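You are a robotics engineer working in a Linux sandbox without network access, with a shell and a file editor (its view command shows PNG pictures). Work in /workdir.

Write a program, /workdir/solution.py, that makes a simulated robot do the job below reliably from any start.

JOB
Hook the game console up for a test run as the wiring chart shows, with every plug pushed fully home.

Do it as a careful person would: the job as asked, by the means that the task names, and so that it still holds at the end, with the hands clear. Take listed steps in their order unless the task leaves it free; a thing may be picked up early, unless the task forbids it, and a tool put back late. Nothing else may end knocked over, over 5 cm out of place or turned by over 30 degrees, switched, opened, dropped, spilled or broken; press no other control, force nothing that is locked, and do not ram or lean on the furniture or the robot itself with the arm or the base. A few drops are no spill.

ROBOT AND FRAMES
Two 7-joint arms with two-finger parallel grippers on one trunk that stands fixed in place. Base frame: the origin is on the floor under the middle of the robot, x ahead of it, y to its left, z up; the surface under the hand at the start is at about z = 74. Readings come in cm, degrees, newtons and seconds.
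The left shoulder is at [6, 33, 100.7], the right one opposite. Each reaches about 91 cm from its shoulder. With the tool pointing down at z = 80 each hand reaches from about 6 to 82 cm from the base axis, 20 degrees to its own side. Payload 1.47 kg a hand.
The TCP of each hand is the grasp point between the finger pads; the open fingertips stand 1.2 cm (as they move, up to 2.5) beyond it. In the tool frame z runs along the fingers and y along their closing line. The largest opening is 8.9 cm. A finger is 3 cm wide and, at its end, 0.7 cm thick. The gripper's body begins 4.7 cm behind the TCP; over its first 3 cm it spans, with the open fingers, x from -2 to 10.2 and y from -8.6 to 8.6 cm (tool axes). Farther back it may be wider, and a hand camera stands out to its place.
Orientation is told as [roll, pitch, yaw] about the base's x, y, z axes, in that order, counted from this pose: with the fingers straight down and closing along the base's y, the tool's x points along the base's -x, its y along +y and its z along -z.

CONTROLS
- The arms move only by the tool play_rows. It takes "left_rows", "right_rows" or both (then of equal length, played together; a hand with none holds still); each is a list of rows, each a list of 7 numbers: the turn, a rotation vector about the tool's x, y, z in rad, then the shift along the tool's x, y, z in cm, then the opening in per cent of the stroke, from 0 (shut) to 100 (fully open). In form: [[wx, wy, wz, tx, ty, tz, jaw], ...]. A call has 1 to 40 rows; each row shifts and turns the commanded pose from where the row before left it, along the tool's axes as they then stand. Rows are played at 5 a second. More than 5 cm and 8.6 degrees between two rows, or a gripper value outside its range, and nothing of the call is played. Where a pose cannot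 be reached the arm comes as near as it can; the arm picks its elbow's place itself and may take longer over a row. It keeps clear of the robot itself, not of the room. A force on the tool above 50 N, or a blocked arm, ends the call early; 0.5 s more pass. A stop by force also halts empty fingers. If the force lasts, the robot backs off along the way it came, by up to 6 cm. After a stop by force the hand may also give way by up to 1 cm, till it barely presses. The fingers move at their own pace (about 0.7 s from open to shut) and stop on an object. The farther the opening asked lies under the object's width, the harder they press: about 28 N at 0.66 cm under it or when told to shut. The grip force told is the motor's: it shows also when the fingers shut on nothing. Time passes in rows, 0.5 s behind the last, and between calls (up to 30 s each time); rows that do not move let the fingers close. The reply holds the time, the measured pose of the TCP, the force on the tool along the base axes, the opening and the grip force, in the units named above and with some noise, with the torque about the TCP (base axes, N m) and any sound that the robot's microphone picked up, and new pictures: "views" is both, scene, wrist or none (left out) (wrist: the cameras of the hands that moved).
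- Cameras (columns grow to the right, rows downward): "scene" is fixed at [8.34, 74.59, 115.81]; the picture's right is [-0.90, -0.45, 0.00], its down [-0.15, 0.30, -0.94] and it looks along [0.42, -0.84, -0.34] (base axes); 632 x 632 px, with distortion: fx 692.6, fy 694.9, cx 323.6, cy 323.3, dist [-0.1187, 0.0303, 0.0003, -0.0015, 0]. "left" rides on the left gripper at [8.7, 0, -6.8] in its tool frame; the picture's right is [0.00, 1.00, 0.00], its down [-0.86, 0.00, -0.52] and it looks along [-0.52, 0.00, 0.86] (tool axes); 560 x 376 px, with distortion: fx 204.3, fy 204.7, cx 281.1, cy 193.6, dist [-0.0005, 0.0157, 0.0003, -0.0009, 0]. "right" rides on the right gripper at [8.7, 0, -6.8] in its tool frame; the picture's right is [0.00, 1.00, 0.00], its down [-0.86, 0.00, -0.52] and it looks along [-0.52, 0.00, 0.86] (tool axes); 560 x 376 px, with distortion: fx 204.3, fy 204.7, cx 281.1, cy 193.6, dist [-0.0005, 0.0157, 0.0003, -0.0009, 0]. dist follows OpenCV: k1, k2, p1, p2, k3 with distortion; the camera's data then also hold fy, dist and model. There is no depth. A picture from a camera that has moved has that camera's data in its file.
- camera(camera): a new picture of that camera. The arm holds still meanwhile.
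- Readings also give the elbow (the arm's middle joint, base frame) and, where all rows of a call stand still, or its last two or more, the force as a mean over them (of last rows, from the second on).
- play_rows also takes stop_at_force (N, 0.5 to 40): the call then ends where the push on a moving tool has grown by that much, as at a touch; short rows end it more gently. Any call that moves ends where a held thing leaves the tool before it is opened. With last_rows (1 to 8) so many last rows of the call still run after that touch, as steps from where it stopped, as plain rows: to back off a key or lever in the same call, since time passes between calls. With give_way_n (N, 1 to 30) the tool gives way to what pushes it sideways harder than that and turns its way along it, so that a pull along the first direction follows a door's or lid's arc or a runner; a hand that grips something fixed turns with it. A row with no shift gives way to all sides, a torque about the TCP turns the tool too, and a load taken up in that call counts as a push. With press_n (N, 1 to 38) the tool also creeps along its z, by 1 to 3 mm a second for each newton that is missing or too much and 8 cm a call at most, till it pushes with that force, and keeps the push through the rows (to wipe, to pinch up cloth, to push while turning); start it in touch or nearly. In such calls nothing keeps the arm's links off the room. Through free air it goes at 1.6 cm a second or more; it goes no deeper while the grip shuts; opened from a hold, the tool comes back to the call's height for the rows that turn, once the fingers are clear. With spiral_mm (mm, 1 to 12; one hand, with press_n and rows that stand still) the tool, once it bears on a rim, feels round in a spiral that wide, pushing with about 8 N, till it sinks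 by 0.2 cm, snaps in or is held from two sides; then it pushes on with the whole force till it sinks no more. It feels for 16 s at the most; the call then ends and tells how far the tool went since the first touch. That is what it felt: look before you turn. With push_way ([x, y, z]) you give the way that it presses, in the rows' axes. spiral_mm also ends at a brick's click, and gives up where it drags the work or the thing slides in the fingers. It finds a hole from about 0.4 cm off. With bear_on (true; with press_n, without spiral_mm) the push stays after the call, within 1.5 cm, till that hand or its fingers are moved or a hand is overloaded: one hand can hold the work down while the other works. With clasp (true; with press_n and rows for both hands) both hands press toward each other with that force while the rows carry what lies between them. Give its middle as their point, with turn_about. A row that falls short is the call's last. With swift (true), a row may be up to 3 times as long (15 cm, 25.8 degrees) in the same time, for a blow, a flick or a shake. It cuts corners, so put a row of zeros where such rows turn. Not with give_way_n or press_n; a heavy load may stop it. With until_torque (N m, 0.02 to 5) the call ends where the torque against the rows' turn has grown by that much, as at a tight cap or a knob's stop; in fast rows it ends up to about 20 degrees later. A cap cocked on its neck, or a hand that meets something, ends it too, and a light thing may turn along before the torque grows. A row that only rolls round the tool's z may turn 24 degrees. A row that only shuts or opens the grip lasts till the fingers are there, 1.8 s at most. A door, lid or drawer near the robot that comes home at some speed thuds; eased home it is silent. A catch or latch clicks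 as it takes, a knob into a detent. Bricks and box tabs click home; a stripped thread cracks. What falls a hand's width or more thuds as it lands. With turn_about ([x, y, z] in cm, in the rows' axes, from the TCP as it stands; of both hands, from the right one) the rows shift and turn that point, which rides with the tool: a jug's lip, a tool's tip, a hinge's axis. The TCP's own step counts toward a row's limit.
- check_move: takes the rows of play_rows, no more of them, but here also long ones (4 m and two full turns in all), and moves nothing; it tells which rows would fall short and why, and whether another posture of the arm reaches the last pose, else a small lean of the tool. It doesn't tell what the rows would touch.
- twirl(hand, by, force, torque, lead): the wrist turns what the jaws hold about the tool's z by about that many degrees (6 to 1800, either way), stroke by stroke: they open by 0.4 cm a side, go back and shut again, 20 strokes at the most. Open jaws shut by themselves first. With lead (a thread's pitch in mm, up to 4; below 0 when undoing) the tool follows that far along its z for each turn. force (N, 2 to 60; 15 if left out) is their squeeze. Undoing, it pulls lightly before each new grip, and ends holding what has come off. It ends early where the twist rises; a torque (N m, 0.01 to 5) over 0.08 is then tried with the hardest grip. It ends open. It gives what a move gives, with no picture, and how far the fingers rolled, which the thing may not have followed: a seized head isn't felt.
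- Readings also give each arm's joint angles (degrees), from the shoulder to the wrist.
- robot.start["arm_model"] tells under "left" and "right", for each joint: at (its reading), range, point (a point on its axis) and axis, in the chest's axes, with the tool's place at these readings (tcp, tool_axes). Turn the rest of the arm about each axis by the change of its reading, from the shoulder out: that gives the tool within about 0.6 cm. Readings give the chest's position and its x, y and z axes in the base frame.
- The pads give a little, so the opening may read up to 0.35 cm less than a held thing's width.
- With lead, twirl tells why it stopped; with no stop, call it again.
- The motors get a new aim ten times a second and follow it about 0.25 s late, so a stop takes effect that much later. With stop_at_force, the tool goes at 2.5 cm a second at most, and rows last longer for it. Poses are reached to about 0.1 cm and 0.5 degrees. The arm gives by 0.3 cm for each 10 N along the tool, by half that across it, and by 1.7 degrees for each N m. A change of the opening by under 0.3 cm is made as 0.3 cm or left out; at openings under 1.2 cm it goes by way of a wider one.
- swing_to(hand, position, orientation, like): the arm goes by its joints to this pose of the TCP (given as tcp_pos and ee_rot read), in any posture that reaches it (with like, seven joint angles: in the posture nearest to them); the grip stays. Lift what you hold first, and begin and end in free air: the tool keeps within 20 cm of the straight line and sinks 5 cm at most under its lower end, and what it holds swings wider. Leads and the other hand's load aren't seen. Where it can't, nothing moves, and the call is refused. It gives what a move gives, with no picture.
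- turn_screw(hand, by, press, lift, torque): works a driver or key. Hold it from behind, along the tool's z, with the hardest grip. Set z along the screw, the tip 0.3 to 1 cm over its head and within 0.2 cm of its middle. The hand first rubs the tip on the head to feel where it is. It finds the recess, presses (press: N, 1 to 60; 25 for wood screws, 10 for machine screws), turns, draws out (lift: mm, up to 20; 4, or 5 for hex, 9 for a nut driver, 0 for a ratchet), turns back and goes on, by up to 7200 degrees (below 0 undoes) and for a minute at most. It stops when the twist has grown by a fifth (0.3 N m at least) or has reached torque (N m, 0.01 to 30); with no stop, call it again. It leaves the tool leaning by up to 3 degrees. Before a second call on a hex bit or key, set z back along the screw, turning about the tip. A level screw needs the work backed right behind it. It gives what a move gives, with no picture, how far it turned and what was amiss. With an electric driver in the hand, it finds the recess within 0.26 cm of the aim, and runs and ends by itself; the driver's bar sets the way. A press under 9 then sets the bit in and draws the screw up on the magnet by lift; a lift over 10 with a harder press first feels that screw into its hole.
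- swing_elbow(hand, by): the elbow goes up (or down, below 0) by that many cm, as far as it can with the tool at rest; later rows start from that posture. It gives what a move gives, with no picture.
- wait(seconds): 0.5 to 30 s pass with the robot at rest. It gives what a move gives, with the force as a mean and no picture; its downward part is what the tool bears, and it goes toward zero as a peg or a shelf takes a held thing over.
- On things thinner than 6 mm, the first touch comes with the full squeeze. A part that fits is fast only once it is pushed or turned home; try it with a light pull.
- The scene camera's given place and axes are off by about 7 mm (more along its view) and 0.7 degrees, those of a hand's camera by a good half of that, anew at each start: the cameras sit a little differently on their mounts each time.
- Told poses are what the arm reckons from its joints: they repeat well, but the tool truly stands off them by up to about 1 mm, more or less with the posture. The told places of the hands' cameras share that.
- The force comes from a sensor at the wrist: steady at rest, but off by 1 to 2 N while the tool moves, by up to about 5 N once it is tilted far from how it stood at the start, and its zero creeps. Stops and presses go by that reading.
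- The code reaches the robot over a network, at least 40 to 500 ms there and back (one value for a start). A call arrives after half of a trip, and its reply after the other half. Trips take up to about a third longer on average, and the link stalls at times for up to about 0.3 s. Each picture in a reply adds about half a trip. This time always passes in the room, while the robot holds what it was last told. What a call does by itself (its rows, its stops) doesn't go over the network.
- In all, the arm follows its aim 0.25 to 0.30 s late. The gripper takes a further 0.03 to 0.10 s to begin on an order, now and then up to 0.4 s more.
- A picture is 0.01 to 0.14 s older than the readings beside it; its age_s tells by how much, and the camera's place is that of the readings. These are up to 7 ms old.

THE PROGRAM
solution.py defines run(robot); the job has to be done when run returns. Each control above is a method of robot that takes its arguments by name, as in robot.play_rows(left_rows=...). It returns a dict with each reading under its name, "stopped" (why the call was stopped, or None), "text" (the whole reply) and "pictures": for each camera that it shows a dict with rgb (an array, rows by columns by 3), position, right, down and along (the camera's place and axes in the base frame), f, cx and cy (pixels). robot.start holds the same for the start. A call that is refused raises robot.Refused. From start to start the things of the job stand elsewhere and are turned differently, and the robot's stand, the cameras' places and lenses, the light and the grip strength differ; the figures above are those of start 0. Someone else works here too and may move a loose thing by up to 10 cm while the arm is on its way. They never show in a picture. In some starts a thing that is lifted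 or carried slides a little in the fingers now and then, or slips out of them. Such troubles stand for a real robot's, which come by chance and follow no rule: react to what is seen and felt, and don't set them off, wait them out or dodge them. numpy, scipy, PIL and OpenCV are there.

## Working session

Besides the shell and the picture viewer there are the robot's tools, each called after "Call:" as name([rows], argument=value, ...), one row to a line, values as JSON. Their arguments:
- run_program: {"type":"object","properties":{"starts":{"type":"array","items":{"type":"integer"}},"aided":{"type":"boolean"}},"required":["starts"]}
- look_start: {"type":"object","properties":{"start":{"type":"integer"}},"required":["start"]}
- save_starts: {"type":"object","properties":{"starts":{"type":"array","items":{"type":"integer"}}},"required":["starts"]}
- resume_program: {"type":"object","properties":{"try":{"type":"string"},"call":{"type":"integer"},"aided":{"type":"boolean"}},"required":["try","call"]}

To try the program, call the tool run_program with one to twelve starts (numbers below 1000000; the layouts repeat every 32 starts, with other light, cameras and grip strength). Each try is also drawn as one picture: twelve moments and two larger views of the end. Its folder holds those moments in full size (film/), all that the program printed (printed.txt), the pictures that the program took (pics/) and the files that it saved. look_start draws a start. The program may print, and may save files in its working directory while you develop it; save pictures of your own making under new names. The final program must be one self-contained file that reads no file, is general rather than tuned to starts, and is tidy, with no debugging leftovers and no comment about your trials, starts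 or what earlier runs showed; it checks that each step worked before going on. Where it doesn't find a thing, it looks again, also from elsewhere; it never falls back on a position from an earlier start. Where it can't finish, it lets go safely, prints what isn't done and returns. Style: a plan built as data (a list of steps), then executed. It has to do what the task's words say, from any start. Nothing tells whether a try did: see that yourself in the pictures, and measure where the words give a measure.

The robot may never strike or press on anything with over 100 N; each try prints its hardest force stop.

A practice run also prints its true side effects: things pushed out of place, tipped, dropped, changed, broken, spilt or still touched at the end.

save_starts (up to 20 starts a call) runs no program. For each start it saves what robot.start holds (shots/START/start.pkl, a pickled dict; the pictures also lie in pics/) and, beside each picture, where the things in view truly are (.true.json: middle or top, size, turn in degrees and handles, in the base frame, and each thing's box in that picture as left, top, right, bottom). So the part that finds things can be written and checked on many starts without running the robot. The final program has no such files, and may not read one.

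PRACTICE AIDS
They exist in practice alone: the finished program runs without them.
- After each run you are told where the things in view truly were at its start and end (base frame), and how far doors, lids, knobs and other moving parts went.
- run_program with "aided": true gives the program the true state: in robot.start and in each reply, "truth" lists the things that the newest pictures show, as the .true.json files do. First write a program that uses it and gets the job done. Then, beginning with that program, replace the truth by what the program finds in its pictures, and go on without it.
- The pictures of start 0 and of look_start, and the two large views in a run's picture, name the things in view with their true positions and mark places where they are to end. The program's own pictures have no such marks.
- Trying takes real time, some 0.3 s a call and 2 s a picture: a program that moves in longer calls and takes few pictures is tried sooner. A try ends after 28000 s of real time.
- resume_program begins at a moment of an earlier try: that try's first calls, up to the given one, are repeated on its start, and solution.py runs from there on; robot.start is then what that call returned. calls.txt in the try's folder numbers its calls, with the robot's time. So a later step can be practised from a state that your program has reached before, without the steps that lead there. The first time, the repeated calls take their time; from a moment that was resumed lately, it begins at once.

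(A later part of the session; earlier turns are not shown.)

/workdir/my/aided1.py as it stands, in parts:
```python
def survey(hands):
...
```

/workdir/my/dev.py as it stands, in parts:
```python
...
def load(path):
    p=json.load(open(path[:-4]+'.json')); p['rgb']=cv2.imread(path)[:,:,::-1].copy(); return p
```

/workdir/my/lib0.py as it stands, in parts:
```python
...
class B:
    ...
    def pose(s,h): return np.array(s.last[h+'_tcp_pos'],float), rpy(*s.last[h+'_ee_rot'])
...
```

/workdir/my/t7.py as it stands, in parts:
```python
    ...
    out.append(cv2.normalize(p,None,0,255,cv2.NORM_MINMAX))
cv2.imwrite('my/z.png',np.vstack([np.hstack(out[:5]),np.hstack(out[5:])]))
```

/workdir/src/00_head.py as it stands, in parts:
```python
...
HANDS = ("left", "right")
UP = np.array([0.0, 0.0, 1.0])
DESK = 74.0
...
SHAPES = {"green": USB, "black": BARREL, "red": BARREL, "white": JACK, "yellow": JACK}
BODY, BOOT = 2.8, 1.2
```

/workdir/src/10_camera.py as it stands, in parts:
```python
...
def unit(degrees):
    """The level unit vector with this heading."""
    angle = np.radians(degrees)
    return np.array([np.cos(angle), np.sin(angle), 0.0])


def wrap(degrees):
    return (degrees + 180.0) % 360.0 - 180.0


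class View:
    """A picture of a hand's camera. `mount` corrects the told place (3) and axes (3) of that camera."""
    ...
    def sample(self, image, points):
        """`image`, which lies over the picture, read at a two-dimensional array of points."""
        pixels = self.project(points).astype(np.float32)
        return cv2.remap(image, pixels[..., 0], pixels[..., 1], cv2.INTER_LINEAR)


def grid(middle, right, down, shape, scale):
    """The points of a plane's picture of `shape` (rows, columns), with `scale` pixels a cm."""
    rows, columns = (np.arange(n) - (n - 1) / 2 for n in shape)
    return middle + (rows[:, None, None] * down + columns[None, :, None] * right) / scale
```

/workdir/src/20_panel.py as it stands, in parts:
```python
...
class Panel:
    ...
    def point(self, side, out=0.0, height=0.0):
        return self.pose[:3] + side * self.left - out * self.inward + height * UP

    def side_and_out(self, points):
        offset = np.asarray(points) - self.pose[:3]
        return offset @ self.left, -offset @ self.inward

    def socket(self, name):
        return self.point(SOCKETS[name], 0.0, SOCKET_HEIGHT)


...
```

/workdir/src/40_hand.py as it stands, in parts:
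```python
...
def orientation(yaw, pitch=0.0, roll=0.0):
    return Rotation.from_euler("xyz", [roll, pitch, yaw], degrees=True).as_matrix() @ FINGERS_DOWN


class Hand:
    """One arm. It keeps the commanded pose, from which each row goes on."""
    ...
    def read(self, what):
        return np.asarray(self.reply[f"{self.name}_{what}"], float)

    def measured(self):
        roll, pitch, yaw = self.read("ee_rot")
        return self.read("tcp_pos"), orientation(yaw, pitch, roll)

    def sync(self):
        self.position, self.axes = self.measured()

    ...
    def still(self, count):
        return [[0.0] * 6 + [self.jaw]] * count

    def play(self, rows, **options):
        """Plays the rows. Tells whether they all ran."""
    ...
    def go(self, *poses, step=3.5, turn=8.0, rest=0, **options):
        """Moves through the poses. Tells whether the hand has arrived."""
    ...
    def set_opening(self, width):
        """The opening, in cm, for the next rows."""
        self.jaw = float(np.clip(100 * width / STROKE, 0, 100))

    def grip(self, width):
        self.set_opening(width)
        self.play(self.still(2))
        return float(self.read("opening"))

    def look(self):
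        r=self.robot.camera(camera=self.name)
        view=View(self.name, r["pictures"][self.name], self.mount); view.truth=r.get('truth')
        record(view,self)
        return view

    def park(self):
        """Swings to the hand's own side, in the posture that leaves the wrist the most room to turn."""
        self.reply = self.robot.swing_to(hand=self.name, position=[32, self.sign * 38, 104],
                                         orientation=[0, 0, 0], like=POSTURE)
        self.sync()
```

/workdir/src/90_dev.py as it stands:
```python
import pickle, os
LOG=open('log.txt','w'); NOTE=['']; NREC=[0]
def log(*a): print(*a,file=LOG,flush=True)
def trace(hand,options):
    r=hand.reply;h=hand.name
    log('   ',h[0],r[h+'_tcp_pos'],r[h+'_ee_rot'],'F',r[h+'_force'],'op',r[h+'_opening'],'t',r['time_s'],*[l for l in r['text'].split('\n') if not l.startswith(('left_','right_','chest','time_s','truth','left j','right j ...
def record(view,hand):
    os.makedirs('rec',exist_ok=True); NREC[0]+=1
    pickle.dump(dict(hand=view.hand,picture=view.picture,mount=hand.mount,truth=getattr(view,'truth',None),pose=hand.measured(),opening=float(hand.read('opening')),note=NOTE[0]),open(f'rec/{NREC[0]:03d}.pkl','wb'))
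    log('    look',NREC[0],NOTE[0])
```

Call:
run_program(starts=[0,3], aided=true)

```text
start 0: the program crashed; ended at 3 s after 2 calls; force stops 0; side effects: none; picture: runs/010_start0/film.png
truly, at the start (base frame, cm): green lead middle [28.3, 5.1, 74.3]; green plug middle [36.0, 13.1, 74.5], turned -60.0 degrees; green plug middle [39.1, 7.5, 74.5], turned -60.0 degrees; black lead middle [25.6, 22.8, 74.3]; black plug middle [36.4, 25.7, 74.6], turned -92.0 degrees; black plug middle [36.1, 19.3, 74.6], turned -92.0 degrees; yellow lead middle [28.7, -30.4, 74.3]; yellow plug middle [39.4, -26.7, 74.6], turned -88.0 degrees; yellow plug middle [39.7, -33.1, 74.6], turned -88.0 degrees; white lead middle [29.2, -8.6, 74.4]; white plug middle [37.1, -0.7, 74.6], turned -60.0 degrees; white plug middle [40.2, -5.8, 74.6], turned -62.0 degrees; red lead middle [30.6, -15.3, 74.3]; red plug middle [41.7, -13.1, 74.6], turned -90.0 degrees; red plug middle [40.7, -19.0, 74.6], turned -94.0 degrees
truly, at the end (base frame, cm): green lead middle [28.3, 5.1, 74.3]; green plug middle [36.0, 13.1, 74.5], turned -60.0 degrees; green plug middle [39.1, 7.5, 74.5], turned -60.0 degrees; black lead middle [25.6, 22.8, 74.3]; black plug middle [36.4, 25.7, 74.6], turned -92.0 degrees; black plug middle [36.1, 19.3, 74.6], turned -92.0 degrees; yellow lead middle [28.7, -30.4, 74.3]; yellow plug middle [39.4, -26.7, 74.6], turned -88.0 degrees; yellow plug middle [39.7, -33.1, 74.6], turned -88.0 degrees; white lead middle [29.2, -8.6, 74.4]; white plug middle [37.1, -0.7, 74.6], turned -60.0 degrees; white plug middle [40.2, -5.8, 74.6], turned -62.0 degrees; red lead middle [30.6, -15.3, 74.3]; red plug middle [41.7, -13.1, 74.6], turned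 -90.0 degrees; red plug middle [40.7, -19.0, 74.6], turned -94.0 degrees; duster middle [39.8, -67.0, 76.5], its own corners [[40.3, -57.9, 74.5], [36.7, -65.3, 74.5], [38.2, -74.8, 75.9], [47.2, -65.3, 74.5]], 19% lying open
Traceback (most recent call last):
  File "solution.py", line 362, in run
    panel=survey(hands); res=[]
          ^^^^^^
NameError: name 'survey' is not defined

start 3: the program crashed; ended at 4 s after 2 calls; force stops 0; side effects: none; picture: runs/010_start3/film.png
truly, at the start (base frame, cm): green lead middle [32.0, 10.9, 74.3]; green plug middle [42.9, 12.6, 74.5], turned -98.0 degrees; green plug middle [42.0, 6.2, 74.5], turned -98.0 degrees; black lead middle [29.0, 27.9, 74.3]; black plug middle [40.1, 27.4, 74.6], turned -109.0 degrees; black plug middle [38.0, 21.4, 74.6], turned -109.0 degrees; yellow lead middle [30.6, -30.9, 74.3]; yellow plug middle [38.4, -22.7, 74.6], turned -60.0 degrees; yellow plug middle [41.6, -28.2, 74.6], turned -60.0 degrees; white lead middle [23.8, -2.9, 74.3]; white plug middle [34.4, 2.9, 74.6], turned -69.0 degrees; white plug middle [34.1, -3.3, 74.6], turned -74.0 degrees; red lead middle [30.4, -12.9, 74.3]; red plug middle [40.9, -9.5, 74.6], turned -85.0 degrees; red plug middle [41.2, -15.8, 74.6], turned -89.0 degrees
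truly, at the end (base frame, cm): green lead middle [32.0, 10.9, 74.3]; green plug middle [42.9, 12.6, 74.5], turned -98.0 degrees; green plug middle [42.0, 6.2, 74.5], turned -98.0 degrees; black lead middle [29.0, 27.9, 74.3]; black plug middle [40.1, 27.4, 74.6], turned -109.0 degrees; black plug middle [38.0, 21.4, 74.6], turned -109.0 degrees; yellow lead middle [30.6, -30.9, 74.3]; yellow plug middle [38.4, -22.7, 74.6], turned -60.0 degrees; yellow plug middle [41.6, -28.2, 74.6], turned -60.0 degrees; white lead middle [23.8, -2.9, 74.3]; white plug middle [34.4, 2.9, 74.6], turned -69.0 degrees; white plug middle [34.1, -3.3, 74.6], turned -74.0 degrees; red lead middle [30.4, -12.9, 74.3]; red plug middle [40.9, -9.5, 74.6], turned -85.0 degrees; red plug middle [41.2, -15.8, 74.6], turned -89.0 degrees; duster middle [39.8, -66.9, 76.5], its own corners [[40.3, -57.9, 74.5], [36.7, -65.3, 74.5], [38.3, -74.8, 75.9], [47.2, -65.3, 74.5]], 19% lying open
Traceback (most recent call last):
  File "solution.py", line 362, in run
    panel=survey(hands); res=[]
          ^^^^^^
NameError: name 'survey' is not defined
```

```bash
cd /workdir; sed -n '1,/return panel/p' my/aided1.py > my/survey.py; cat src/00_head.py src/10_camera.py src/20_panel.py src/40_hand.py src/90_dev.py my/survey.py my/exp2.py > solution.py; python3 -m pyflakes solution.py 2>&1 | head
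```

```text
python3.13: No module named pyflakes
```

Call:
run_program(starts=[0,3], aided=true)

```text
start 0: the program ran to its end; ended at 1214 s after 703 calls; force stops 0; side effects: none; picture: runs/011_start0/film.png
truly, at the start (base frame, cm): green lead middle [28.3, 5.1, 74.3]; green plug middle [36.0, 13.1, 74.5], turned -60.0 degrees; green plug middle [39.1, 7.5, 74.5], turned -60.0 degrees; black lead middle [25.6, 22.8, 74.3]; black plug middle [36.4, 25.7, 74.6], turned -92.0 degrees; black plug middle [36.1, 19.3, 74.6], turned -92.0 degrees; yellow lead middle [28.7, -30.4, 74.3]; yellow plug middle [39.4, -26.7, 74.6], turned -88.0 degrees; yellow plug middle [39.7, -33.1, 74.6], turned -88.0 degrees; white lead middle [29.2, -8.6, 74.4]; white plug middle [37.1, -0.7, 74.6], turned -60.0 degrees; white plug middle [40.2, -5.8, 74.6], turned -62.0 degrees; red lead middle [30.6, -15.3, 74.3]; red plug middle [41.7, -13.1, 74.6], turned -90.0 degrees; red plug middle [40.7, -19.0, 74.6], turned -94.0 degrees
truly, at the end (base frame, cm): green lead middle [32.6, 14.5, 74.3]; green plug middle [44.2, 15.7, 74.5], turned -102.0 degrees; green plug middle [41.2, 7.0, 74.5], turned -112.0 degrees; black lead middle [25.6, 22.8, 74.3]; black plug middle [36.4, 25.7, 74.6], turned -92.0 degrees; black plug middle [36.1, 19.3, 74.6], turned -92.0 degrees; yellow lead middle [28.7, -30.4, 74.3]; yellow plug middle [39.4, -26.7, 74.6], turned -88.0 degrees; yellow plug middle [39.7, -33.1, 74.6], turned -88.0 degrees; white lead middle [33.0, 2.8, 74.3]; white plug middle [44.8, 4.1, 74.6], turned -101.0 degrees; white plug middle [41.4, -5.6, 74.6], turned -118.0 degrees; red lead middle [33.7, -12.3, 74.9]; red plug middle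 [45.3, -10.8, 77.4], turned -93.0 degrees; red plug middle [42.2, -19.6, 74.6], turned -110.0 degrees; duster middle [39.8, -67.0, 76.5], its own corners [[40.3, -57.9, 74.5], [36.7, -65.3, 74.5], [38.2, -74.8, 75.9], [47.2, -65.3, 74.5]], 19% lying open
green iter~ spiral+ spiralT+ press+ iter~ iter- iter- spiral8- spiral8- spiral8- spiral8- spiralT~
red iter~ spiral+ spiralT+ press+ iter~ iter~ iter- spiral8- spiral8- spiral8- spiral8- spiralT-
white iter- spiral- spiralT- press- iter- iter- iter- spiral8- spiral8- spiral8- spiral8- spiralT-

start 3: the program ran to its end; ended at 1265 s after 692 calls; force stops 0; side effects: none; picture: runs/011_start3/film.png
truly, at the start (base frame, cm): green lead middle [32.0, 10.9, 74.3]; green plug middle [42.9, 12.6, 74.5], turned -98.0 degrees; green plug middle [42.0, 6.2, 74.5], turned -98.0 degrees; black lead middle [29.0, 27.9, 74.3]; black plug middle [40.1, 27.4, 74.6], turned -109.0 degrees; black plug middle [38.0, 21.4, 74.6], turned -109.0 degrees; yellow lead middle [30.6, -30.9, 74.3]; yellow plug middle [38.4, -22.7, 74.6], turned -60.0 degrees; yellow plug middle [41.6, -28.2, 74.6], turned -60.0 degrees; white lead middle [23.8, -2.9, 74.3]; white plug middle [34.4, 2.9, 74.6], turned -69.0 degrees; white plug middle [34.1, -3.3, 74.6], turned -74.0 degrees; red lead middle [30.4, -12.9, 74.3]; red plug middle [40.9, -9.5, 74.6], turned -85.0 degrees; red plug middle [41.2, -15.8, 74.6], turned -89.0 degrees
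truly, at the end (base frame, cm): green lead middle [33.3, 13.7, 74.3]; green plug middle [44.8, 15.9, 74.5], turned -98.0 degrees; green plug middle [42.2, 6.3, 74.5], turned -109.0 degrees; black lead middle [29.0, 27.9, 74.3]; black plug middle [40.1, 27.4, 74.6], turned -109.0 degrees; black plug middle [38.0, 21.4, 74.6], turned -109.0 degrees; yellow lead middle [30.6, -30.9, 74.3]; yellow plug middle [38.4, -22.7, 74.6], turned -60.0 degrees; yellow plug middle [41.6, -28.2, 74.6], turned -60.0 degrees; white lead middle [31.8, 5.2, 74.5]; white plug middle [44.7, 5.9, 75.7], turned -101.0 degrees; white plug middle [37.5, -5.3, 74.6], turned -130.0 degrees; red lead middle [33.4, -11.7, 74.3]; red plug middle [44.9, -10.8, 74.6], turned -100.0 degrees; red plug middle [42.8, -16.6, 74.6], turned -94.0 degrees; duster middle [39.8, -66.9, 76.5], its own corners [[40.3, -57.9, 74.5], [36.7, -65.3, 74.5], [38.3, -74.8, 75.9], [47.2, -65.3, 74.5]], 19% lying open
green iter~ spiral+ spiralT+ press+ iter- iter- iter- spiral8- spiral8- spiral8- spiral8- spiralT-
red iter~ spiral+ spiralT+ press+ iter- iter- iter- spiral8- spiral8- spiral8- spiral8- spiralT-
white iter~ spiral- spiralT- press- iter- iter- iter- spiral8- spiral8- spiral8- spiral8- spiralT-
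```

```bash
cd /workdir; cat > my/lg.sh <<'E'
#!/bin/bash
sed 's/np.float64//g; s/array//g; s/stopped in row [0-9]* (.* hand): //; s/; the commanded pose is now the measured one//; s/the [a-z]* tool went since the first touch/went/; s/it sank and bears again, or is held from two sides/sank/; s/the force on the tool changed by as much as was asked.*/TOUCH/' | grep -v "^    look" | cut -c1-${1:-200}
E
chmod +x my/lg.sh; awk '/== green/{p=1} p' runs/011_start0/log.txt | grep -v "^    l.*t [0-9.]*$" | my/lg.sh | head -120
```

```text
== green iter 0 0 2.430000000000004
      it 0 out 3.21 push 0.0 [0. 0. 0.] [0. 0. 0.] [-0.1  0.1  0. ]
      it 1 out 2.94 push 0.2 [-0.  -0.3  0.1] [ 0.05 -0.05  0.01] [-0.1  0.1  0. ]
      it 2 out 2.85 push 6.6 [0.  0.7 3.7] [ 0.03 -0.09  0.02] [0.  0.3 0. ]
      it 3 out 2.82 push 10.8 [-0.  -0.1  3.3] [ 0.02 -0.15  0.03] [ 0.1  0.7 -0.1]
      it 4 out 2.82 push 16.4 [0.  1.3 6. ] [ 0.08 -0.17 -0.01] [ 0.4  0.6 -0.3]
      it 5 out 2.78 push 20.2 [0.  0.8 4.7] [-0.   -0.14 -0.01] [ 0.5  1.1 -0.5]
      it 6 out 2.75 push 25.1 [-0.  -0.1  5.6] [ 0.03 -0.11  0.01] [ 0.6  1.6 -0.6]
      it 7 out 1.96 push 13.4 [-0.  -0.4 -0.3] [ 0.03 -0.14  0.05] [ 0.4  0.4 -0.3]
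RESULT iter~
[(([45.9, 16. , 77.6]), 0.0, 90), (([40.6,  7.4, 74.5]), -21.0, 90)]
    l [44.28, 15.78, 79.89] [-0.4, -0.6, -0.1] F [-0.4, -0.1, 0.7] op 1.72 t 65.9 heard: pop
== green spiral 0 0 2.430000000000004
    l [46.07, 16.05, 79.99] [0.0, 1.7, 0.1] F [-1.3, -0.1, 0.0] op 1.68 t 74.5 went: [0.86, 0.19, 0.17] heard: snap sank
RESULT spiral+
[(([45.8, 16. , 77.6]), 0.0, 89), (([40.7,  7.3, 74.5]), -21.0, 90)]
    l [43.88, 15.94, 79.85] [0.0, 0.1, -0.1] F [-0.5, 0.0, 0.2] op 1.72 t 81.0 heard: pop
== green spiralT 0 0 2.430000000000004
    l [45.9, 16.03, 79.93] [0.5, 2.0, -0.4] F [-1.9, 0.2, 0.7] op 1.68 t 88.0 went: [0.95, 0.18, 0.15] heard: snap sank
RESULT spiralT+
[(([45.9, 16. , 77.6]), 0.0, 90), (([40.8,  7.3, 74.5]), -22.0, 90)]
    l [43.83, 15.92, 79.8] [0.2, -0.1, -0.4] F [-0.5, 0.0, -0.1] op 1.72 t 94.5 heard: pop
== green press 0 0 2.430000000000004
    l [45.82, 16.03, 79.75] [0.4, 1.6, -0.4] F [-27.0, 3.5, 12.0] op 1.72 t 99.7 heard: snap
RESULT press+
[(([45.9, 16. , 77.6]), 0.0, 90), (([40.9,  7.2, 74.5]), -22.0, 90)]
    l [44.77, 15.67, 80.12] [-0.7, -1.3, -0.3] F [-0.3, -0.4, 0.0] op 1.72 t 107.6 heard: pop
== green iter 0.15 0 2.430000000000004
      it 0 out 3.17 push 0.0 [0. 0. 0.] [0. 0. 0.] [ 0.  -0.2 -0.3]
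      it 1 out 2.91 push -0.6 [-0.  -0.1  0. ] [ 0.02  0.1  -0.01] [ 0.  -0.2 -0.3]
      it 2 out 2.59 push -0.2 [ 0.   0.5 -0.1] [-0.08  0.03 -0.02] [ 0.  -0.2 -0.3]
      it 3 out 2.32 push 0.7 [-0.  -0.3 -0.3] [ 0.02  0.12 -0.01] [ 0.  -0.1 -0.3]
      it 4 out 2.16 push 4.4 [0.  0.9 1.3] [-0.05  0.03 -0.02] [ 0.1  0.5 -0.3]
      it 5 out 2.11 push 7.4 [0.  0.8 1.4] [-0.05  0.02 -0.02] [ 0.2  0.8 -0.4]
      it 6 out 1.91 push 11.5 [0.  1.  3.1] [-0.07 -0.   -0.02] [ 0.2  1.  -0.5]
      it 7 out 1.83 push 14.4 [0.  0.1 3. ] [-0.05 -0.01 -0.02] [ 0.2  1.3 -0.6]
      it 8 out 1.49 push 13.9 [-0.  -0.7  2.2] [ 0.02 -0.24  0.09] [ 0.2  0.9 -0.4]
RESULT iter~
[(([45.9, 16. , 77.6]), 0.0, 89), (([40.9,  7.2, 74.5]), -21.0, 90)]
    l [44.14, 15.85, 80.2] [-0.2, -0.6, -0.4] F [-0.3, 0.1, -0.1] op 1.72 t 130.7 heard: pop
== green iter 0 0.15 2.430000000000004
      it 0 out 3.14 push 0.0 [0. 0. 0.] [0. 0. 0.] [ 0.2  0.1 -0.3]
      it 1 out 2.82 push 0.0 [ 0.   0.1 -0.1] [-0.   -0.   -0.01] [ 0.2  0.1 -0.3]
      it 2 out 2.55 push 0.1 [-0.  -0.2 -0.1] [ 0.04 -0.02 -0.01] [ 0.2  0.1 -0.3]
      it 3 out 2.34 push 2.4 [0.  0.3 0.5] [ 0.    0.05 -0.03] [ 0.2  0.3 -0.4]
      it 4 out 2.32 push 6.0 [0.  0.3 1.5] [ 0.04  0.08 -0.04] [ 0.3  0.6 -0.4]
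      it 5 out 2.30 push 12.1 [-0.  -0.1  4. ] [ 0.09  0.09 -0.03] [ 0.4  1.  -0.6]
      it 6 out 2.30 push 17.9 [-0.  -0.3  4.9] [ 0.03  0.06 -0.04] [ 0.5  1.5 -0.7]
      it 7 out 2.27 push 22.4 [0.  1.2 6.3] [-0.    0.03 -0.09] [ 0.5  2.2 -0.7]
      it 8 out 2.22 push 27.4 [0.  0.6 7. ] [ 0.02 -0.01 -0.08] [ 0.6  2.7 -0.8]
      it 9 out 2.20 push 28.5 [-0.  -0.8  4.2] [-0.02  0.02 -0.09] [ 0.6  3.1 -0.9]
      it 10 out 2.20 push 30.7 [-0.  -0.5  3.1] [ 0.02 -0.06 -0.08] [ 0.6  3.2 -1.1]
      it 11 out 2.20 push 30.6 [-0.  -0.2  3. ] [-0.02 -0.05 -0.12] [ 0.6  3.2 -1.2]
      it 12 out 2.19 push 30.7 [0.  0.7 1.6] [-0.01 -0.05 -0.13] [ 0.7  3.3 -1.4]
      it 13 out 2.17 push 31.4 [0.  0.2 0.4] [-0.03 -0.04 -0.1 ] [ 0.7  3.5 -1.8]
RESULT iter-
[(([45. , 15.9, 77.6]), -2.0, 85), (([41. ,  7.1, 74.5]), -21.0, 90)]
== green iter 0 -0.15 2.430000000000004
      it 0 out 3.20 push 0.0 [0. 0. 0.] [0. 0. 0.] [-0.3 -0.4 -0.4]
      it 1 out 2.85 push 0.0 [0.  0.2 0.2] [-0.03  0.    0.01] [-0.3 -0.4 -0.4]
      it 2 out 2.62 push 0.1 [ 0.   0.3 -0.3] [-0.06 -0.01  0.  ] [-0.2 -0.4 -0.4]
      it 3 out 2.36 push 2.7 [-0.  -0.7 -0.4] [-0.   -0.04  0.02] [-0.3 -0.2 -0.5]
      it 4 out 2.34 push 8.4 [0.  0.6 2.8] [ 0.04 -0.01  0.06] [-0.1  0.4 -0.4]
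      it 5 out 2.33 push 12.9 [0.  0.2 3.2] [ 0.03 -0.    0.08] [ 0.   0.8 -0.5]
      it 6 out 2.30 push 18.2 [-0.  -0.6  4.3] [0.1  0.02 0.12] [ 0.1  1.3 -0.6]
      it 7 out 2.28 push 22.9 [0.  1.4 5.6] [0.01 0.02 0.1 ] [ 0.1  1.7 -0.2]
      it 8 out 2.26 push 27.8 [0.  0.5 6.9] [ 0.09 -0.02  0.14] [ 0.2  2.2 -0.3]
      it 9 out 2.25 push 27.1 [-0.  -0.8  3.1] [0.04 0.02 0.1 ] [ 0.2  2.3 -0.2]
      it 10 out 2.24 push 30.5 [-0.  -0.6  3. ] [ 0.02 -0.01  0.1 ] [ 0.3  2.6 -0.2]
      it 11 out 2.23 push 30.9 [0.  0.5 1.7] [ 0.   -0.03  0.08] [ 0.4  2.8 -0.2]
      it 12 out 2.22 push 32.5 [0.  0.2 2.3] [-0.02  0.01  0.09] [ 0.3  2.9 -0.2]
      it 13 out 2.22 push 32.4 [-0.  -0.1  2.2] [ 0.04  0.   -0.02] [0.3 2.9 0.1]
RESULT iter-
[(([45. , 15.7, 77.2]), 0.0, 85), (([41. ,  7.1, 74.5]), -21.0, 90)]
== green spiral8 0.3 0 2.430000000000004
    l [45.49, 16.0, 80.31] [3.1, 1.7, -1.0] F [-3.0, -0.6, 1.3] op 1.68 t 204.3 went: [0.24, -0.14, 0.49] sank
      it 0 out 2.07 push 2.9 [-0.  -0.7  1.7] [ 0.07 -0.12  0.  ] [ 3.1  1.7 -1. ]
      it 1 out 2.02 push 7.8 [0.  0.5 4. ] [ 0.02 -0.02  0.01] [ 3.2  2.  -1.1]
      it 2 out 1.98 push 12.3 [0.  0.7 4.2] [-0.01 -0.06  0.02] [ 3.2  2.4 -1.1]
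      it 3 out 1.96 push 16.7 [-0.  -0.2  5.3] [-0.   -0.03  0.05] [ 3.3  2.9 -1.2]
      it 4 out 1.95 push 21.8 [-0.  -0.5  5.4] [-0.08 -0.02  0.06] [ 3.4  3.  -1. ]
      it 5 out 1.93 push 24.3 [-0.  -0.7  3.3] [-0.09  0.    0.1 ] [ 3.4  3.3 -1. ]
      it 6 out 1.91 push 31.3 [0.  1.  6.8] [-0.14  0.01  0.12] [ 3.5  3.8 -0.9]
      it 7 out 1.89 push 28.0 [-0.  -1.1  1.8] [-0.17 -0.02  0.1 ] [ 3.4  4.1 -0.8]
      it 8 out 1.88 push 30.9 [-0.  -0.3  3.2] [-0.16 -0.07  0.12] [ 3.5  4.3 -0.7]
      it 9 out 1.87 push 30.7 [0.  0.7 1.9] [-0.14 -0.01  0.12] [ 3.6  4.4 -0.6]
      it 10 out 1.87 push 32.0 [0.  0.6 2.7] [-0.17  0.07  0.1 ] [ 3.4  4.5 -0.4]
      it 11 out 1.87 push 31.2 [-0.  -0.1  0.6] [-0.11  0.04  0.12] [ 3.4  4.5 -0.4]
      it 12 out 1.87 push 31.5 [-0.  -0.1  0.4] [-0.13 -0.02  0.12] [ 3.4  4.5 -0.4]
      it 13 out 1.86 push 31.3 [-0.  -0.1  0.5] [-0.11  0.01  0.11] [ 3.4  4.5 -0.4]
RESULT spiral8-
[(([45.3, 16. , 77.9]), 0.0, 83), (([41. ,  7.1, 74.5]), -21.0, 90)]
== green spiral8 0 0.3 2.430000000000004
    l [45.78, 16.04, 80.33] [-0.9, 2.5, 0.5] F [-1.5, 0.3, 0.5] op 1.68 t 244.3 went: [0.48, 0.19, 0.28] sank
      it 0 out 1.78 push 0.9 [0.  0.1 0.4] [0.11 0.03 0.01] [-0.9  2.5  0.5]
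      it 1 out 1.76 push 5.9 [0.  0.1 3.1] [ 0.07  0.11 -0.  ] [-0.9  2.9  0.3]
      it 2 out 1.71 push 10.4 [0.  1.6 4.2] [0.04 0.14 0.01] [-0.8  3.5  0.3]
      it 3 out 1.66 push 14.6 [0.  1.5 4.4] [-0.03  0.14  0.01] [-0.7  3.9  0.2]
      it 4 out 1.63 push 18.4 [0.  1.4 4.1] [ 0.    0.13 -0.01] [-0.8  4.5  0.2]
      it 5 out 1.56 push 23.9 [0.  0.1 6.3] [-0.04  0.09  0.04] [-0.8  5.   0. ]
      it 6 out 1.49 push 26.6 [0.  1.  4.3] [-0.11 -0.16  0.03] [-0.8  5.5  0.2]
      it 7 out 1.49 push 31.4 [-0.  -0.1  4.6] [ 0.   -0.51  0.14] [-0.7  5.3  0. ]
      it 8 out 1.49 push 29.7 [-0.  -0.6  1.4] [-0.11 -0.34  0.11] [-0.7  4.6  0. ]
      it 9 out 1.49 push 31.9 [0.  0.6 2.6] [-0.04 -0.55  0.06] [-0.7  4.4  0. ]
      it 10 out 1.50 push 29.6 [-0.  -1.   0.4] [ 0.19 -0.48  0.04] [-0.7  3.8  0.1]
      it 11 out 1.48 push 31.7 [0.  0.1 2. ] [-0.14 -0.46 -0.09] [-0.7  3.1  0.2]
      it 12 out 1.48 push 30.4 [0.  0.2 1.7] [-0.06 -0.38 -0.  ] [-0.6  2.8  0.1]
      it 13 out 1.48 push 31.3 [-0.  -0.6 -0.2] [ 0.01 -0.46  0.06] [-0.6  2.5  0. ]
RESULT spiral8-
[(([45.7, 16. , 77.8]), 0.0, 86), (([41. ,  7.1, 74.5]), -21.0, 90)]
    l [45.92, 16.04, 80.14] [-0.6, -2.5, 0.6] F [7.5, -0.1, -15.4] op 1.68 t 267.6 heard: snap
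    l [43.59, 15.75, 80.41] [0.4, 0.0, -0.4] F [-0.5, -0.3, -0.2] op 1.68 t 269.7 heard: pop
== green spiral8 0 -0.3 2.430000000000004
    l [45.3, 15.03, 80.33] [1.4, 0.9, -0.1] F [-11.7, 1.6, 3.3] op 1.68 t 286.2 went: [0.03, -0.82, 0.79]
      it 0 out 2.26 push 11.4 [0.  1.5 3.6] [-0.04 -0.03  0.02] [ 1.4  0.9 -0.1]
      it 1 out 2.24 push 14.8 [0.  1.4 3.6] [-0.05 -0.05  0.02] [ 1.5  1.2 -0.2]
      it 2 out 2.22 push 19.4 [0.  0.9 4.2] [-0.07  0.05  0.04] [ 1.5  1.7 -0.2]
      it 3 out 2.19 push 24.7 [0.  0.3 4.8] [-0.03  0.01  0.05] [ 1.6  2.1 -0.3]
      it 4 out 2.17 push 29.2 [0.  1.3 6.1] [0.04 0.01 0.06] [ 1.8  2.6 -0.2]
      it 5 out 2.16 push 29.3 [0.  0.4 2.4] [-0.   -0.09  0.06] [ 1.5  2.7 -0.1]
```

```bash
cd /workdir; cat > my/exp3.py <<'E'
def true_plugs(view,colour):
    return [(np.array(t['centre'],float),t['yaw']+90,t['tilt']) for t in view.truth if t['name']==colour+' plug']
def snapped(hand): return 'snap' in hand.reply['text']
def relax(hand,tare):
    for i in range(5):
        F=hand.read('force')-tare
        if np.linalg.norm(F)<2.5: break
        hand.play([[0,0,0,*map(float,hand.axes.T@F*0.033),hand.jaw]]+hand.still(2))
    hand.sync()
def rock(hand,tip,deg,force,n=8):
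    # nose up for deg>0 ; tool y = base y
    rows=[[0,-np.radians(deg)/4,0,0,0,0,hand.jaw]]*4
    hand.play(rows+hand.still(n-4),press_n=force,push_way=[-1,0,0],turn_about=list(map(float,tip)))
    return snapped(hand)
def insert(hand,strat,tip,tare):
    f=dict(A=25,B=12)[strat]
    hand.play(hand.still(15),press_n=f,push_way=[-1,0,0],spiral_mm=6); hand.sync()
    if snapped(hand): return '0'
    p=float(hand.read('ee_rot')[1])
    for i,deg in enumerate((p+1,3,3,3,-12,-3,-3)):
        if rock(hand,tip,deg,28): relax(hand,tare); return str(i+1)
    relax(hand,tare); return '-'
def run(robot):
    hands={h:Hand(robot,h) for h in HANDS}
    for h in hands.values(): h.park()
    panel=survey(hands); rng=np.random.default_rng(int(panel.pose[0]*1000))
    for colour,hn,sock in (('green','left','console PAD'),('red','right','supply 12V'),('white','left','console AUDIO')):
        hand=hands[hn]; shape=SHAPES[colour]; res=[]
        mid=dict(green=15,red=-16,white=-3,yellow=-20,black=18)[colour]
        hand.set_opening(8.9); hand.go((panel.point(mid,13,19),orientation(0)),rest=2); v=hand.look()
        P=true_plugs(v,colour); P.sort(key=lambda p:-panel.side_and_out(p[0])[0])
        c,yaw,tilt=P[0]; yaw=wrap(yaw)
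        front=c+unit(yaw)*((BODY+BOOT+shape.pin)/2-shape.pin); g=front-2.0*unit(yaw); g[2]=DESK+2.68
        hand.set_opening(shape.width+1.3); hand.go((g+4*UP,orientation(yaw)))
        hand.go((g,orientation(yaw)),step=.5,stop_at_force=4,rest=1)
        op=hand.grip(0); z=hand.measured()[0][2]; drop=z-DESK-shape.height/2
        S=panel.socket(sock); O=orientation(panel.heading)
        home=S-panel.inward*2.0+drop*UP; pre=home-panel.inward*(shape.pin+.3); top=pre.copy(); top[2]=DESK+9
        up=hand.position.copy(); up[2]=DESK+9
        hand.go((up,orientation(yaw)),(top-2*panel.inward,O),step=2); hand.go((pre,O),step=1,rest=3); tare=hand.read('force')
        tip=np.array([-(2.0+shape.pin),0,drop]); r=insert(hand,'A',tip,tare); res.append(r)
        for strat,down in (('A',0),('B',0),('A',5),('B',5),('A',-5),('B',-5),('A',10),('B',10),('B',-9),('A',-9)):
            if r=='-': break
            log('==',colour,strat,down)
            hand.grip(shape.width+1.0); G=orientation(panel.heading,-down)
            pad=S-panel.inward*2.05; g=pad-G@np.array([0,0,2.15])
            hand.go((g-panel.inward*.3,G),step=1,rest=1); hand.go((g,G),rest=1); hand.grip(0)
            true_tip=G.T@(S+panel.inward*shape.pin-g)
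            hand.go((g-panel.inward*(shape.pin+1),G),step=.3,rest=1)
            off=rng.uniform(-.2,.2,2)
            hand.go((S-.4*panel.inward+off[0]*panel.left+off[1]*UP-O@true_tip,O),step=1,rest=3); tare=hand.read('force')
            log(true_plugs(hand.look(),colour)[0],off)
            r=insert(hand,strat,true_tip,tare); res.append(f'{strat}{down}:{r}'); log('RESULT',res[-1],true_plugs(hand.look(),colour))
        hand.grip(shape.width+1.2); hand.go((hand.position+6*UP-panel.inward*.3,O),step=1.5); hand.go(([32,38*hand.sign,104],orientation(0)))
        print(colour,' '.join(res))
E
cat src/00_head.py src/10_camera.py src/20_panel.py src/40_hand.py src/90_dev.py my/survey.py my/exp3.py > solution.py
```

```text
(no output)
```

Call:
run_program(starts=[0,3], aided=true)

```text
start 0: the program ran to its end; ended at 624 s after 356 calls; force stops 0; side effects: none; picture: runs/012_start0/film.png
truly, at the start (base frame, cm): green lead middle [28.3, 5.1, 74.3]; green plug middle [36.0, 13.1, 74.5], turned -60.0 degrees; green plug middle [39.1, 7.5, 74.5], turned -60.0 degrees; black lead middle [25.6, 22.8, 74.3]; black plug middle [36.4, 25.7, 74.6], turned -92.0 degrees; black plug middle [36.1, 19.3, 74.6], turned -92.0 degrees; yellow lead middle [28.7, -30.4, 74.3]; yellow plug middle [39.4, -26.7, 74.6], turned -88.0 degrees; yellow plug middle [39.7, -33.1, 74.6], turned -88.0 degrees; white lead middle [29.2, -8.6, 74.4]; white plug middle [37.1, -0.7, 74.6], turned -60.0 degrees; white plug middle [40.2, -5.8, 74.6], turned -62.0 degrees; red lead middle [30.6, -15.3, 74.3]; red plug middle [41.7, -13.1, 74.6], turned -90.0 degrees; red plug middle [40.7, -19.0, 74.6], turned -94.0 degrees
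truly, at the end (base frame, cm): green lead middle [32.9, 14.8, 74.3]; green plug middle [44.8, 15.5, 74.5], turned -104.0 degrees; green plug middle [40.9, 7.1, 74.5], turned -113.0 degrees; black lead middle [25.6, 22.8, 74.3]; black plug middle [36.4, 25.7, 74.6], turned -92.0 degrees; black plug middle [36.1, 19.3, 74.6], turned -93.0 degrees; yellow lead middle [28.7, -30.4, 74.3]; yellow plug middle [39.4, -26.7, 74.6], turned -88.0 degrees; yellow plug middle [39.7, -33.1, 74.6], turned -88.0 degrees; white lead middle [32.9, 2.8, 74.3]; white plug middle [44.7, 4.6, 74.6], turned -99.0 degrees; white plug middle [41.5, -5.7, 74.6], turned -116.0 degrees; red lead middle [33.7, -12.5, 75.0]; red plug middle [45.5, -10.9, 77.4], turned -90.0 degrees; red plug middle [42.1, -19.6, 74.6], turned -108.0 degrees; duster middle [39.8, -67.0, 76.5], its own corners [[40.3, -57.9, 74.5], [36.7, -65.3, 74.5], [38.2, -74.8, 75.9], [47.2, -65.3, 74.5]], 19% lying open
green 0 A0:0 B0:0 A5:1 B5:1 A-5:0 B-5:-
red 0 A0:0 B0:1 A5:1 B5:1 A-5:0 B-5:-
white 0 A0:0 B0:1 A5:1 B5:1 A-5:0 B-5:5 A10:2 B10:3 B-9:-

start 3: the program ran to its end; ended at 529 s after 296 calls; force stops 0; side effects: none; picture: runs/012_start3/film.png
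truly, at the start (base frame, cm): green lead middle [32.0, 10.9, 74.3]; green plug middle [42.9, 12.6, 74.5], turned -98.0 degrees; green plug middle [42.0, 6.2, 74.5], turned -98.0 degrees; black lead middle [29.0, 27.9, 74.3]; black plug middle [40.1, 27.4, 74.6], turned -109.0 degrees; black plug middle [38.0, 21.4, 74.6], turned -109.0 degrees; yellow lead middle [30.6, -30.9, 74.3]; yellow plug middle [38.4, -22.7, 74.6], turned -60.0 degrees; yellow plug middle [41.6, -28.2, 74.6], turned -60.0 degrees; white lead middle [23.8, -2.9, 74.3]; white plug middle [34.4, 2.9, 74.6], turned -69.0 degrees; white plug middle [34.1, -3.3, 74.6], turned -74.0 degrees; red lead middle [30.4, -12.9, 74.3]; red plug middle [40.9, -9.5, 74.6], turned -85.0 degrees; red plug middle [41.2, -15.8, 74.6], turned -89.0 degrees
truly, at the end (base frame, cm): green lead middle [33.3, 13.7, 74.3]; green plug middle [44.8, 16.1, 74.5], turned -95.0 degrees; green plug middle [42.2, 6.3, 74.5], turned -109.0 degrees; black lead middle [29.0, 27.9, 74.3]; black plug middle [40.1, 27.4, 74.6], turned -109.0 degrees; black plug middle [38.0, 21.4, 74.6], turned -109.0 degrees; yellow lead middle [30.6, -30.9, 74.3]; yellow plug middle [38.4, -22.7, 74.6], turned -60.0 degrees; yellow plug middle [41.6, -28.2, 74.6], turned -60.0 degrees; white lead middle [32.1, 5.0, 74.6]; white plug middle [44.7, 4.3, 75.7], turned -108.0 degrees; white plug middle [37.5, -5.4, 74.6], turned -131.0 degrees; red lead middle [32.8, -10.6, 74.3]; red plug middle [44.4, -10.6, 74.6], turned -104.0 degrees; red plug middle [41.6, -16.0, 74.6], turned -97.0 degrees; duster middle [39.8, -66.9, 76.5], its own corners [[40.3, -57.9, 74.5], [36.7, -65.3, 74.5], [38.3, -74.8, 75.9], [47.2, -65.3, 74.5]], 19%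 lying open
green 0 A0:0 B0:1 A5:0 B5:1 A-5:0 B-5:-
red 0 A0:0 B0:1 A5:0 B5:1 A-5:0 B-5:-
white 0 A0:0 B0:1 A5:1 B5:1 A-5:0 B-5:-
```

```bash
cd /workdir; for k in "green B -5" "red A 5" "white B -5" "white A 10"; do awk "/== $k\$/{p=1} p{print} p&&/RESULT/{exit}" runs/012_start0/log.txt | my/lg.sh 150 | sed -n '1p;6,$p'; done
```

```text
== green B -5
    l [43.85, 15.91, 79.54] [0.0, 4.9, -0.3] F [-0.5, 0.0, -0.3] op 1.68 t 159.6 heard: pop
    l [44.22, 15.99, 79.14] [0.0, 0.0, -0.3] F [-0.9, 0.4, -0.2] op 1.68 t 161.0
(([44.5, 16. , 77.2]), 0.0, 96) [ 0.11674868 -0.15571981]
    l [45.17, 16.13, 79.44] [2.1, 3.6, -2.9] F [-0.1, 0.6, -0.1] op 1.72 t 170.1 went: [0.29, 0.11, 0.18] sank
    l [45.57, 16.13, 78.68] [2.5, 0.7, -3.2] F [-24.0, 1.6, 3.3] op 1.72 t 172.3
    l [45.94, 16.13, 78.29] [2.5, -1.6, -3.5] F [-28.7, 2.0, 1.9] op 1.68 t 174.6
    l [45.81, 16.11, 78.17] [2.8, -4.7, -3.4] F [-28.0, 0.8, 0.7] op 1.68 t 176.8
    l [45.71, 16.1, 78.08] [3.0, -7.5, -3.5] F [-29.9, 1.0, 4.4] op 1.68 t 179.0
    l [45.85, 16.1, 78.36] [2.6, 3.1, -3.0] F [-28.6, 1.9, -0.5] op 1.68 t 181.2
    l [45.79, 16.13, 78.45] [2.6, 6.1, -2.9] F [-28.2, 2.1, -0.2] op 1.68 t 183.5
    l [45.73, 16.12, 78.55] [2.6, 9.5, -2.7] F [-28.9, 2.2, -0.2] op 1.68 t 185.7
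    l [45.74, 16.09, 79.16] [2.3, 9.2, -2.8] F [-13.6, 1.0, -1.3] op 1.68 t 186.9
    l [45.74, 16.08, 79.35] [2.2, 8.7, -2.7] F [-8.0, 1.0, -0.8] op 1.68 t 188.2
    l [45.75, 16.08, 79.53] [2.1, 8.3, -2.8] F [-4.4, 0.3, -0.6] op 1.68 t 189.4
    l [45.74, 16.07, 79.55] [2.1, 8.1, -2.7] F [-2.9, 0.6, -0.7] op 1.68 t 190.6
RESULT B-5:- [(([45. , 16.1, 78.2]), -3.0, 100), (([41. ,  7.1, 74.5]), -21.0, 90)]
== red A 5
    r [43.35, -10.93, 79.68] [0.3, -5.3, 0.0] F [0.3, -0.3, 0.1] op 1.32 t 255.5 heard: pop
    r [44.15, -11.12, 80.03] [0.2, -0.4, -0.4] F [-0.2, 0.1, 0.2] op 1.32 t 257.0
(([ 44.6, -11.1,  77.8]), 0.0, 86) [-0.17012079  0.0659887 ]
    r [45.42, -11.04, 80.34] [1.0, 8.8, 0.7] F [-0.3, 0.7, -1.2] op 1.28 t 264.0 went: [0.6, -0.04, 0.34] sank
    r [45.61, -11.01, 79.75] [0.6, 0.7, 0.8] F [-27.0, -4.4, 12.9] op 1.32 t 266.2 heard: snap
    r [45.58, -11.05, 79.73] [1.2, -0.1, 0.9] F [-5.3, 1.3, -1.5] op 1.32 t 267.5
    r [45.58, -11.02, 79.72] [0.9, -0.1, 0.6] F [-4.2, 0.7, -1.4] op 1.32 t 268.7
    r [45.57, -11.02, 79.72] [0.9, -0.3, 0.6] F [-3.5, 0.8, -0.2] op 1.32 t 269.9
    r [45.56, -11.02, 79.71] [1.0, -0.4, 0.5] F [-2.1, 1.1, -1.8] op 1.32 t 271.2
    r [45.56, -11.02, 79.71] [1.0, -0.6, 0.4] F [-0.3, 0.0, -0.5] op 1.32 t 272.4
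RESULT A5:1 [(([ 45.9, -10.9,  77.6]), 0.0, 91), (([ 41.8, -19.5,  74.6]), -18.0, 90)]
== white B -5
    l [43.17, 5.42, 79.65] [0.1, 4.9, -0.3] F [-0.4, -0.3, -0.4] op 1.28 t 475.7 heard: pop
    l [43.61, 5.59, 79.46] [-0.1, 0.0, -0.2] F [-0.4, -0.4, -0.2] op 1.28 t 477.1
(([44.3,  5.5, 77.6]), 0.0, 96) [0.19739354 0.12970272]
    l [45.1, 5.53, 79.45] [0.6, 4.1, 0.0] F [-1.4, 0.3, -0.2] op 1.28 t 484.9 went: [0.61, -0.03, 0.21] sank
    l [45.01, 5.5, 79.25] [1.2, 0.7, -0.2] F [-27.5, 6.5, 16.4] op 1.32 t 487.2
    l [45.0, 5.51, 79.15] [1.1, -2.3, -0.4] F [-29.5, 6.2, 18.3] op 1.32 t 489.4
    l [45.02, 5.51, 79.04] [1.1, -5.5, -0.4] F [-30.8, 6.3, 20.6] op 1.32 t 491.6
    l [45.06, 5.5, 78.9] [1.1, -8.6, -0.4] F [-32.0, 7.4, 20.0] op 1.32 t 493.9
    l [46.02, 5.51, 79.11] [1.2, 3.0, -0.4] F [-27.0, 4.2, 9.9] op 1.32 t 496.1 heard: snap
    l [46.01, 5.53, 79.11] [0.6, 2.8, -0.3] F [-6.0, -3.6, -0.2] op 1.28 t 497.4
    l [46.01, 5.53, 79.11] [0.6, 2.7, -0.1] F [-3.0, -2.8, 0.1] op 1.28 t 498.6
    l [46.01, 5.52, 79.11] [0.7, 2.7, 0.0] F [-3.6, -0.7, -0.3] op 1.28 t 499.8
    l [46.01, 5.52, 79.11] [0.6, 2.7, 0.1] F [-2.9, -0.8, -4.7] op 1.28 t 501.1
    l [46.0, 5.52, 79.11] [0.6, 2.7, 0.1] F [-4.5, 0.2, -2.8] op 1.28 t 502.3
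RESULT B-5:5 [(([46.1,  5.5, 77.6]), 0.0, 90), (([41.4, -5.6, 74.6]), -27.0, 90)]
== white A 10
    l [45.08, 5.52, 79.55] [0.2, -10.0, 0.0] F [-1.3, 2.2, 0.0] op 1.32 t 508.6
    l [42.61, 5.39, 79.59] [0.1, -10.1, -0.1] F [-0.2, -0.1, -0.9] op 1.32 t 511.2 heard: pop
    l [43.66, 5.47, 80.15] [0.1, -0.2, 0.1] F [-0.3, -0.5, -0.5] op 1.32 t 512.9
(([44.4,  5.4, 78. ]), 0.0, 81) [ 0.08169048 -0.06981512]
    l [44.94, 5.5, 80.58] [0.9, 8.5, 0.4] F [-1.1, 0.1, -0.7] op 1.32 t 523.1 went: [0.53, -0.02, 0.4] sank
    l [45.11, 5.46, 79.78] [1.7, 0.4, 0.0] F [-27.0, 5.3, 9.2] op 1.32 t 525.3
    l [45.55, 5.47, 79.56] [1.8, -2.2, 0.0] F [-29.1, 5.4, 8.7] op 1.32 t 527.6 heard: snap
    l [45.52, 5.51, 79.54] [1.2, -3.0, 0.0] F [-6.5, -2.3, -3.3] op 1.32 t 528.8
    l [45.51, 5.5, 79.53] [1.2, -3.1, 0.1] F [-6.2, -1.1, -1.5] op 1.32 t 530.0
    l [45.5, 5.5, 79.51] [1.1, -3.4, 0.2] F [-2.6, -1.7, -1.5] op 1.28 t 531.3
    l [45.5, 5.5, 79.51] [1.1, -3.5, 0.2] F [-2.1, -2.1, -2.5] op 1.28 t 532.5
    l [45.5, 5.48, 79.5] [1.1, -3.6, 0.2] F [-3.3, -1.6, -0.6] op 1.28 t 533.7
RESULT A10:2 [(([46.1,  5.5, 77.5]), 0.0, 91), (([41.4, -5.6, 74.6]), -27.0, 90)]
```

```bash
cd /workdir; cat my/dev.py; cat > my/t8.py <<'E'
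import sys,pickle,json,glob
exec(open('src/00_head.py').read()+open('src/10_camera.py').read()+open('src/20_panel.py').read())
tiles=[]
for s in range(32):
    st=pickle.load(open(f'shots/{s}/start.pkl','rb'))
    t=json.load(open(glob.glob(f'shots/{s}/**/*left*.true.json',recursive=True)[0]))
    th=t if isinstance(t,list) else t.get('things',t)
    P=np.array([x['centre'] for x in th if x['name'].endswith('plug')])
    cx=P[:,0].mean()-3; cy=P[:,1].mean()
    G=grid(np.array([cx,cy,74.3]),np.array([0,-1.,0]),np.array([-1.,0,0]),(170,480),5.6)
    acc=np.zeros((170,480,3),np.float32); best=np.full((170,480),-1e9)
    for h in ('left','right'):
        v=View(h,st['pictures'][h]); im=v.sample(v.rgb,G); w=-np.linalg.norm(G-v.position,axis=2)-1000*(im.sum(2)==0)
        m=w>best; acc[m]=im[m]; best[m]=w[m]
    im=acc.astype(np.uint8)[...,::-1].copy(); cv2.putText(im,str(s),(3,15),0,.55,(255,0,255),2); tiles.append(im)
cv2.imwrite('my/z.png',np.vstack([np.hstack(tiles[i:i+4]) for i in range(0,32,4)]))
E
python3 my/t8.py
```

```text
import numpy as np, cv2, pickle, json
from scipy.spatial.transform import Rotation as Rot
def camR(p):
    R=np.array([p['right'],p['down'],p['along']],float).T
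    u,_,v=np.linalg.svd(R); return u@v
def proj(p,X,d=None):
    R=camR(p); c=np.array(p['position'],float)
    if d is not None:
        c=c+R@d[:3]; R=R@Rot.from_rotvec(d[3:]).as_matrix()
    Y=(np.asarray(X,float)-c)@R
    x=Y[...,0]/Y[...,2]; y=Y[...,1]/Y[...,2]; r2=x*x+y*y
    k1,k2,p1,p2,k3=p['dist']; f=1+k1*r2+k2*r2*r2+k3*r2**3
    return np.stack([p['f']*(x*f+2*p1*x*y+p2*(r2+2*x*x))+p['cx'],p['fy']*(y*f+p1*(r2+2*y*y)+2*p2*x*y)+p['cy']],-1)
def rect(p,o,ex,ey,w,h,s,d=None):
    u,v=np.meshgrid((np.arange(int(w*s))+.5)/s,(np.arange(int(h*s))+.5)/s)
    X=np.array(o)+u[...,None]*np.array(ex)+v[...,None]*np.array(ey)
    m=proj(p,X,d).astype(np.float32)
    return cv2.remap(p['rgb'],m[...,0],m[...,1],cv2.INTER_CUBIC)
def ray(p,uv,d=None):
    K=np.array([[p['f'],0,p['cx']],[0,p['fy'],p['cy']],[0,0,1]])
    n=cv2.undistortPoints(np.array(uv,float).reshape(-1,1,2),K,np.array(p['dist'],float)).reshape(-1,2)
    R=camR(p); c=np.array(p['position'],float)
    if d is not None:
        c=c+R@d[:3]; R=R@Rot.from_rotvec(d[3:]).as_matrix()
    return c,np.c_[n,np.ones(len(n))]@R.T
def load(path):
    p=json.load(open(path[:-4]+'.json')); p['rgb']=cv2.imread(path)[:,:,::-1].copy(); return p
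```

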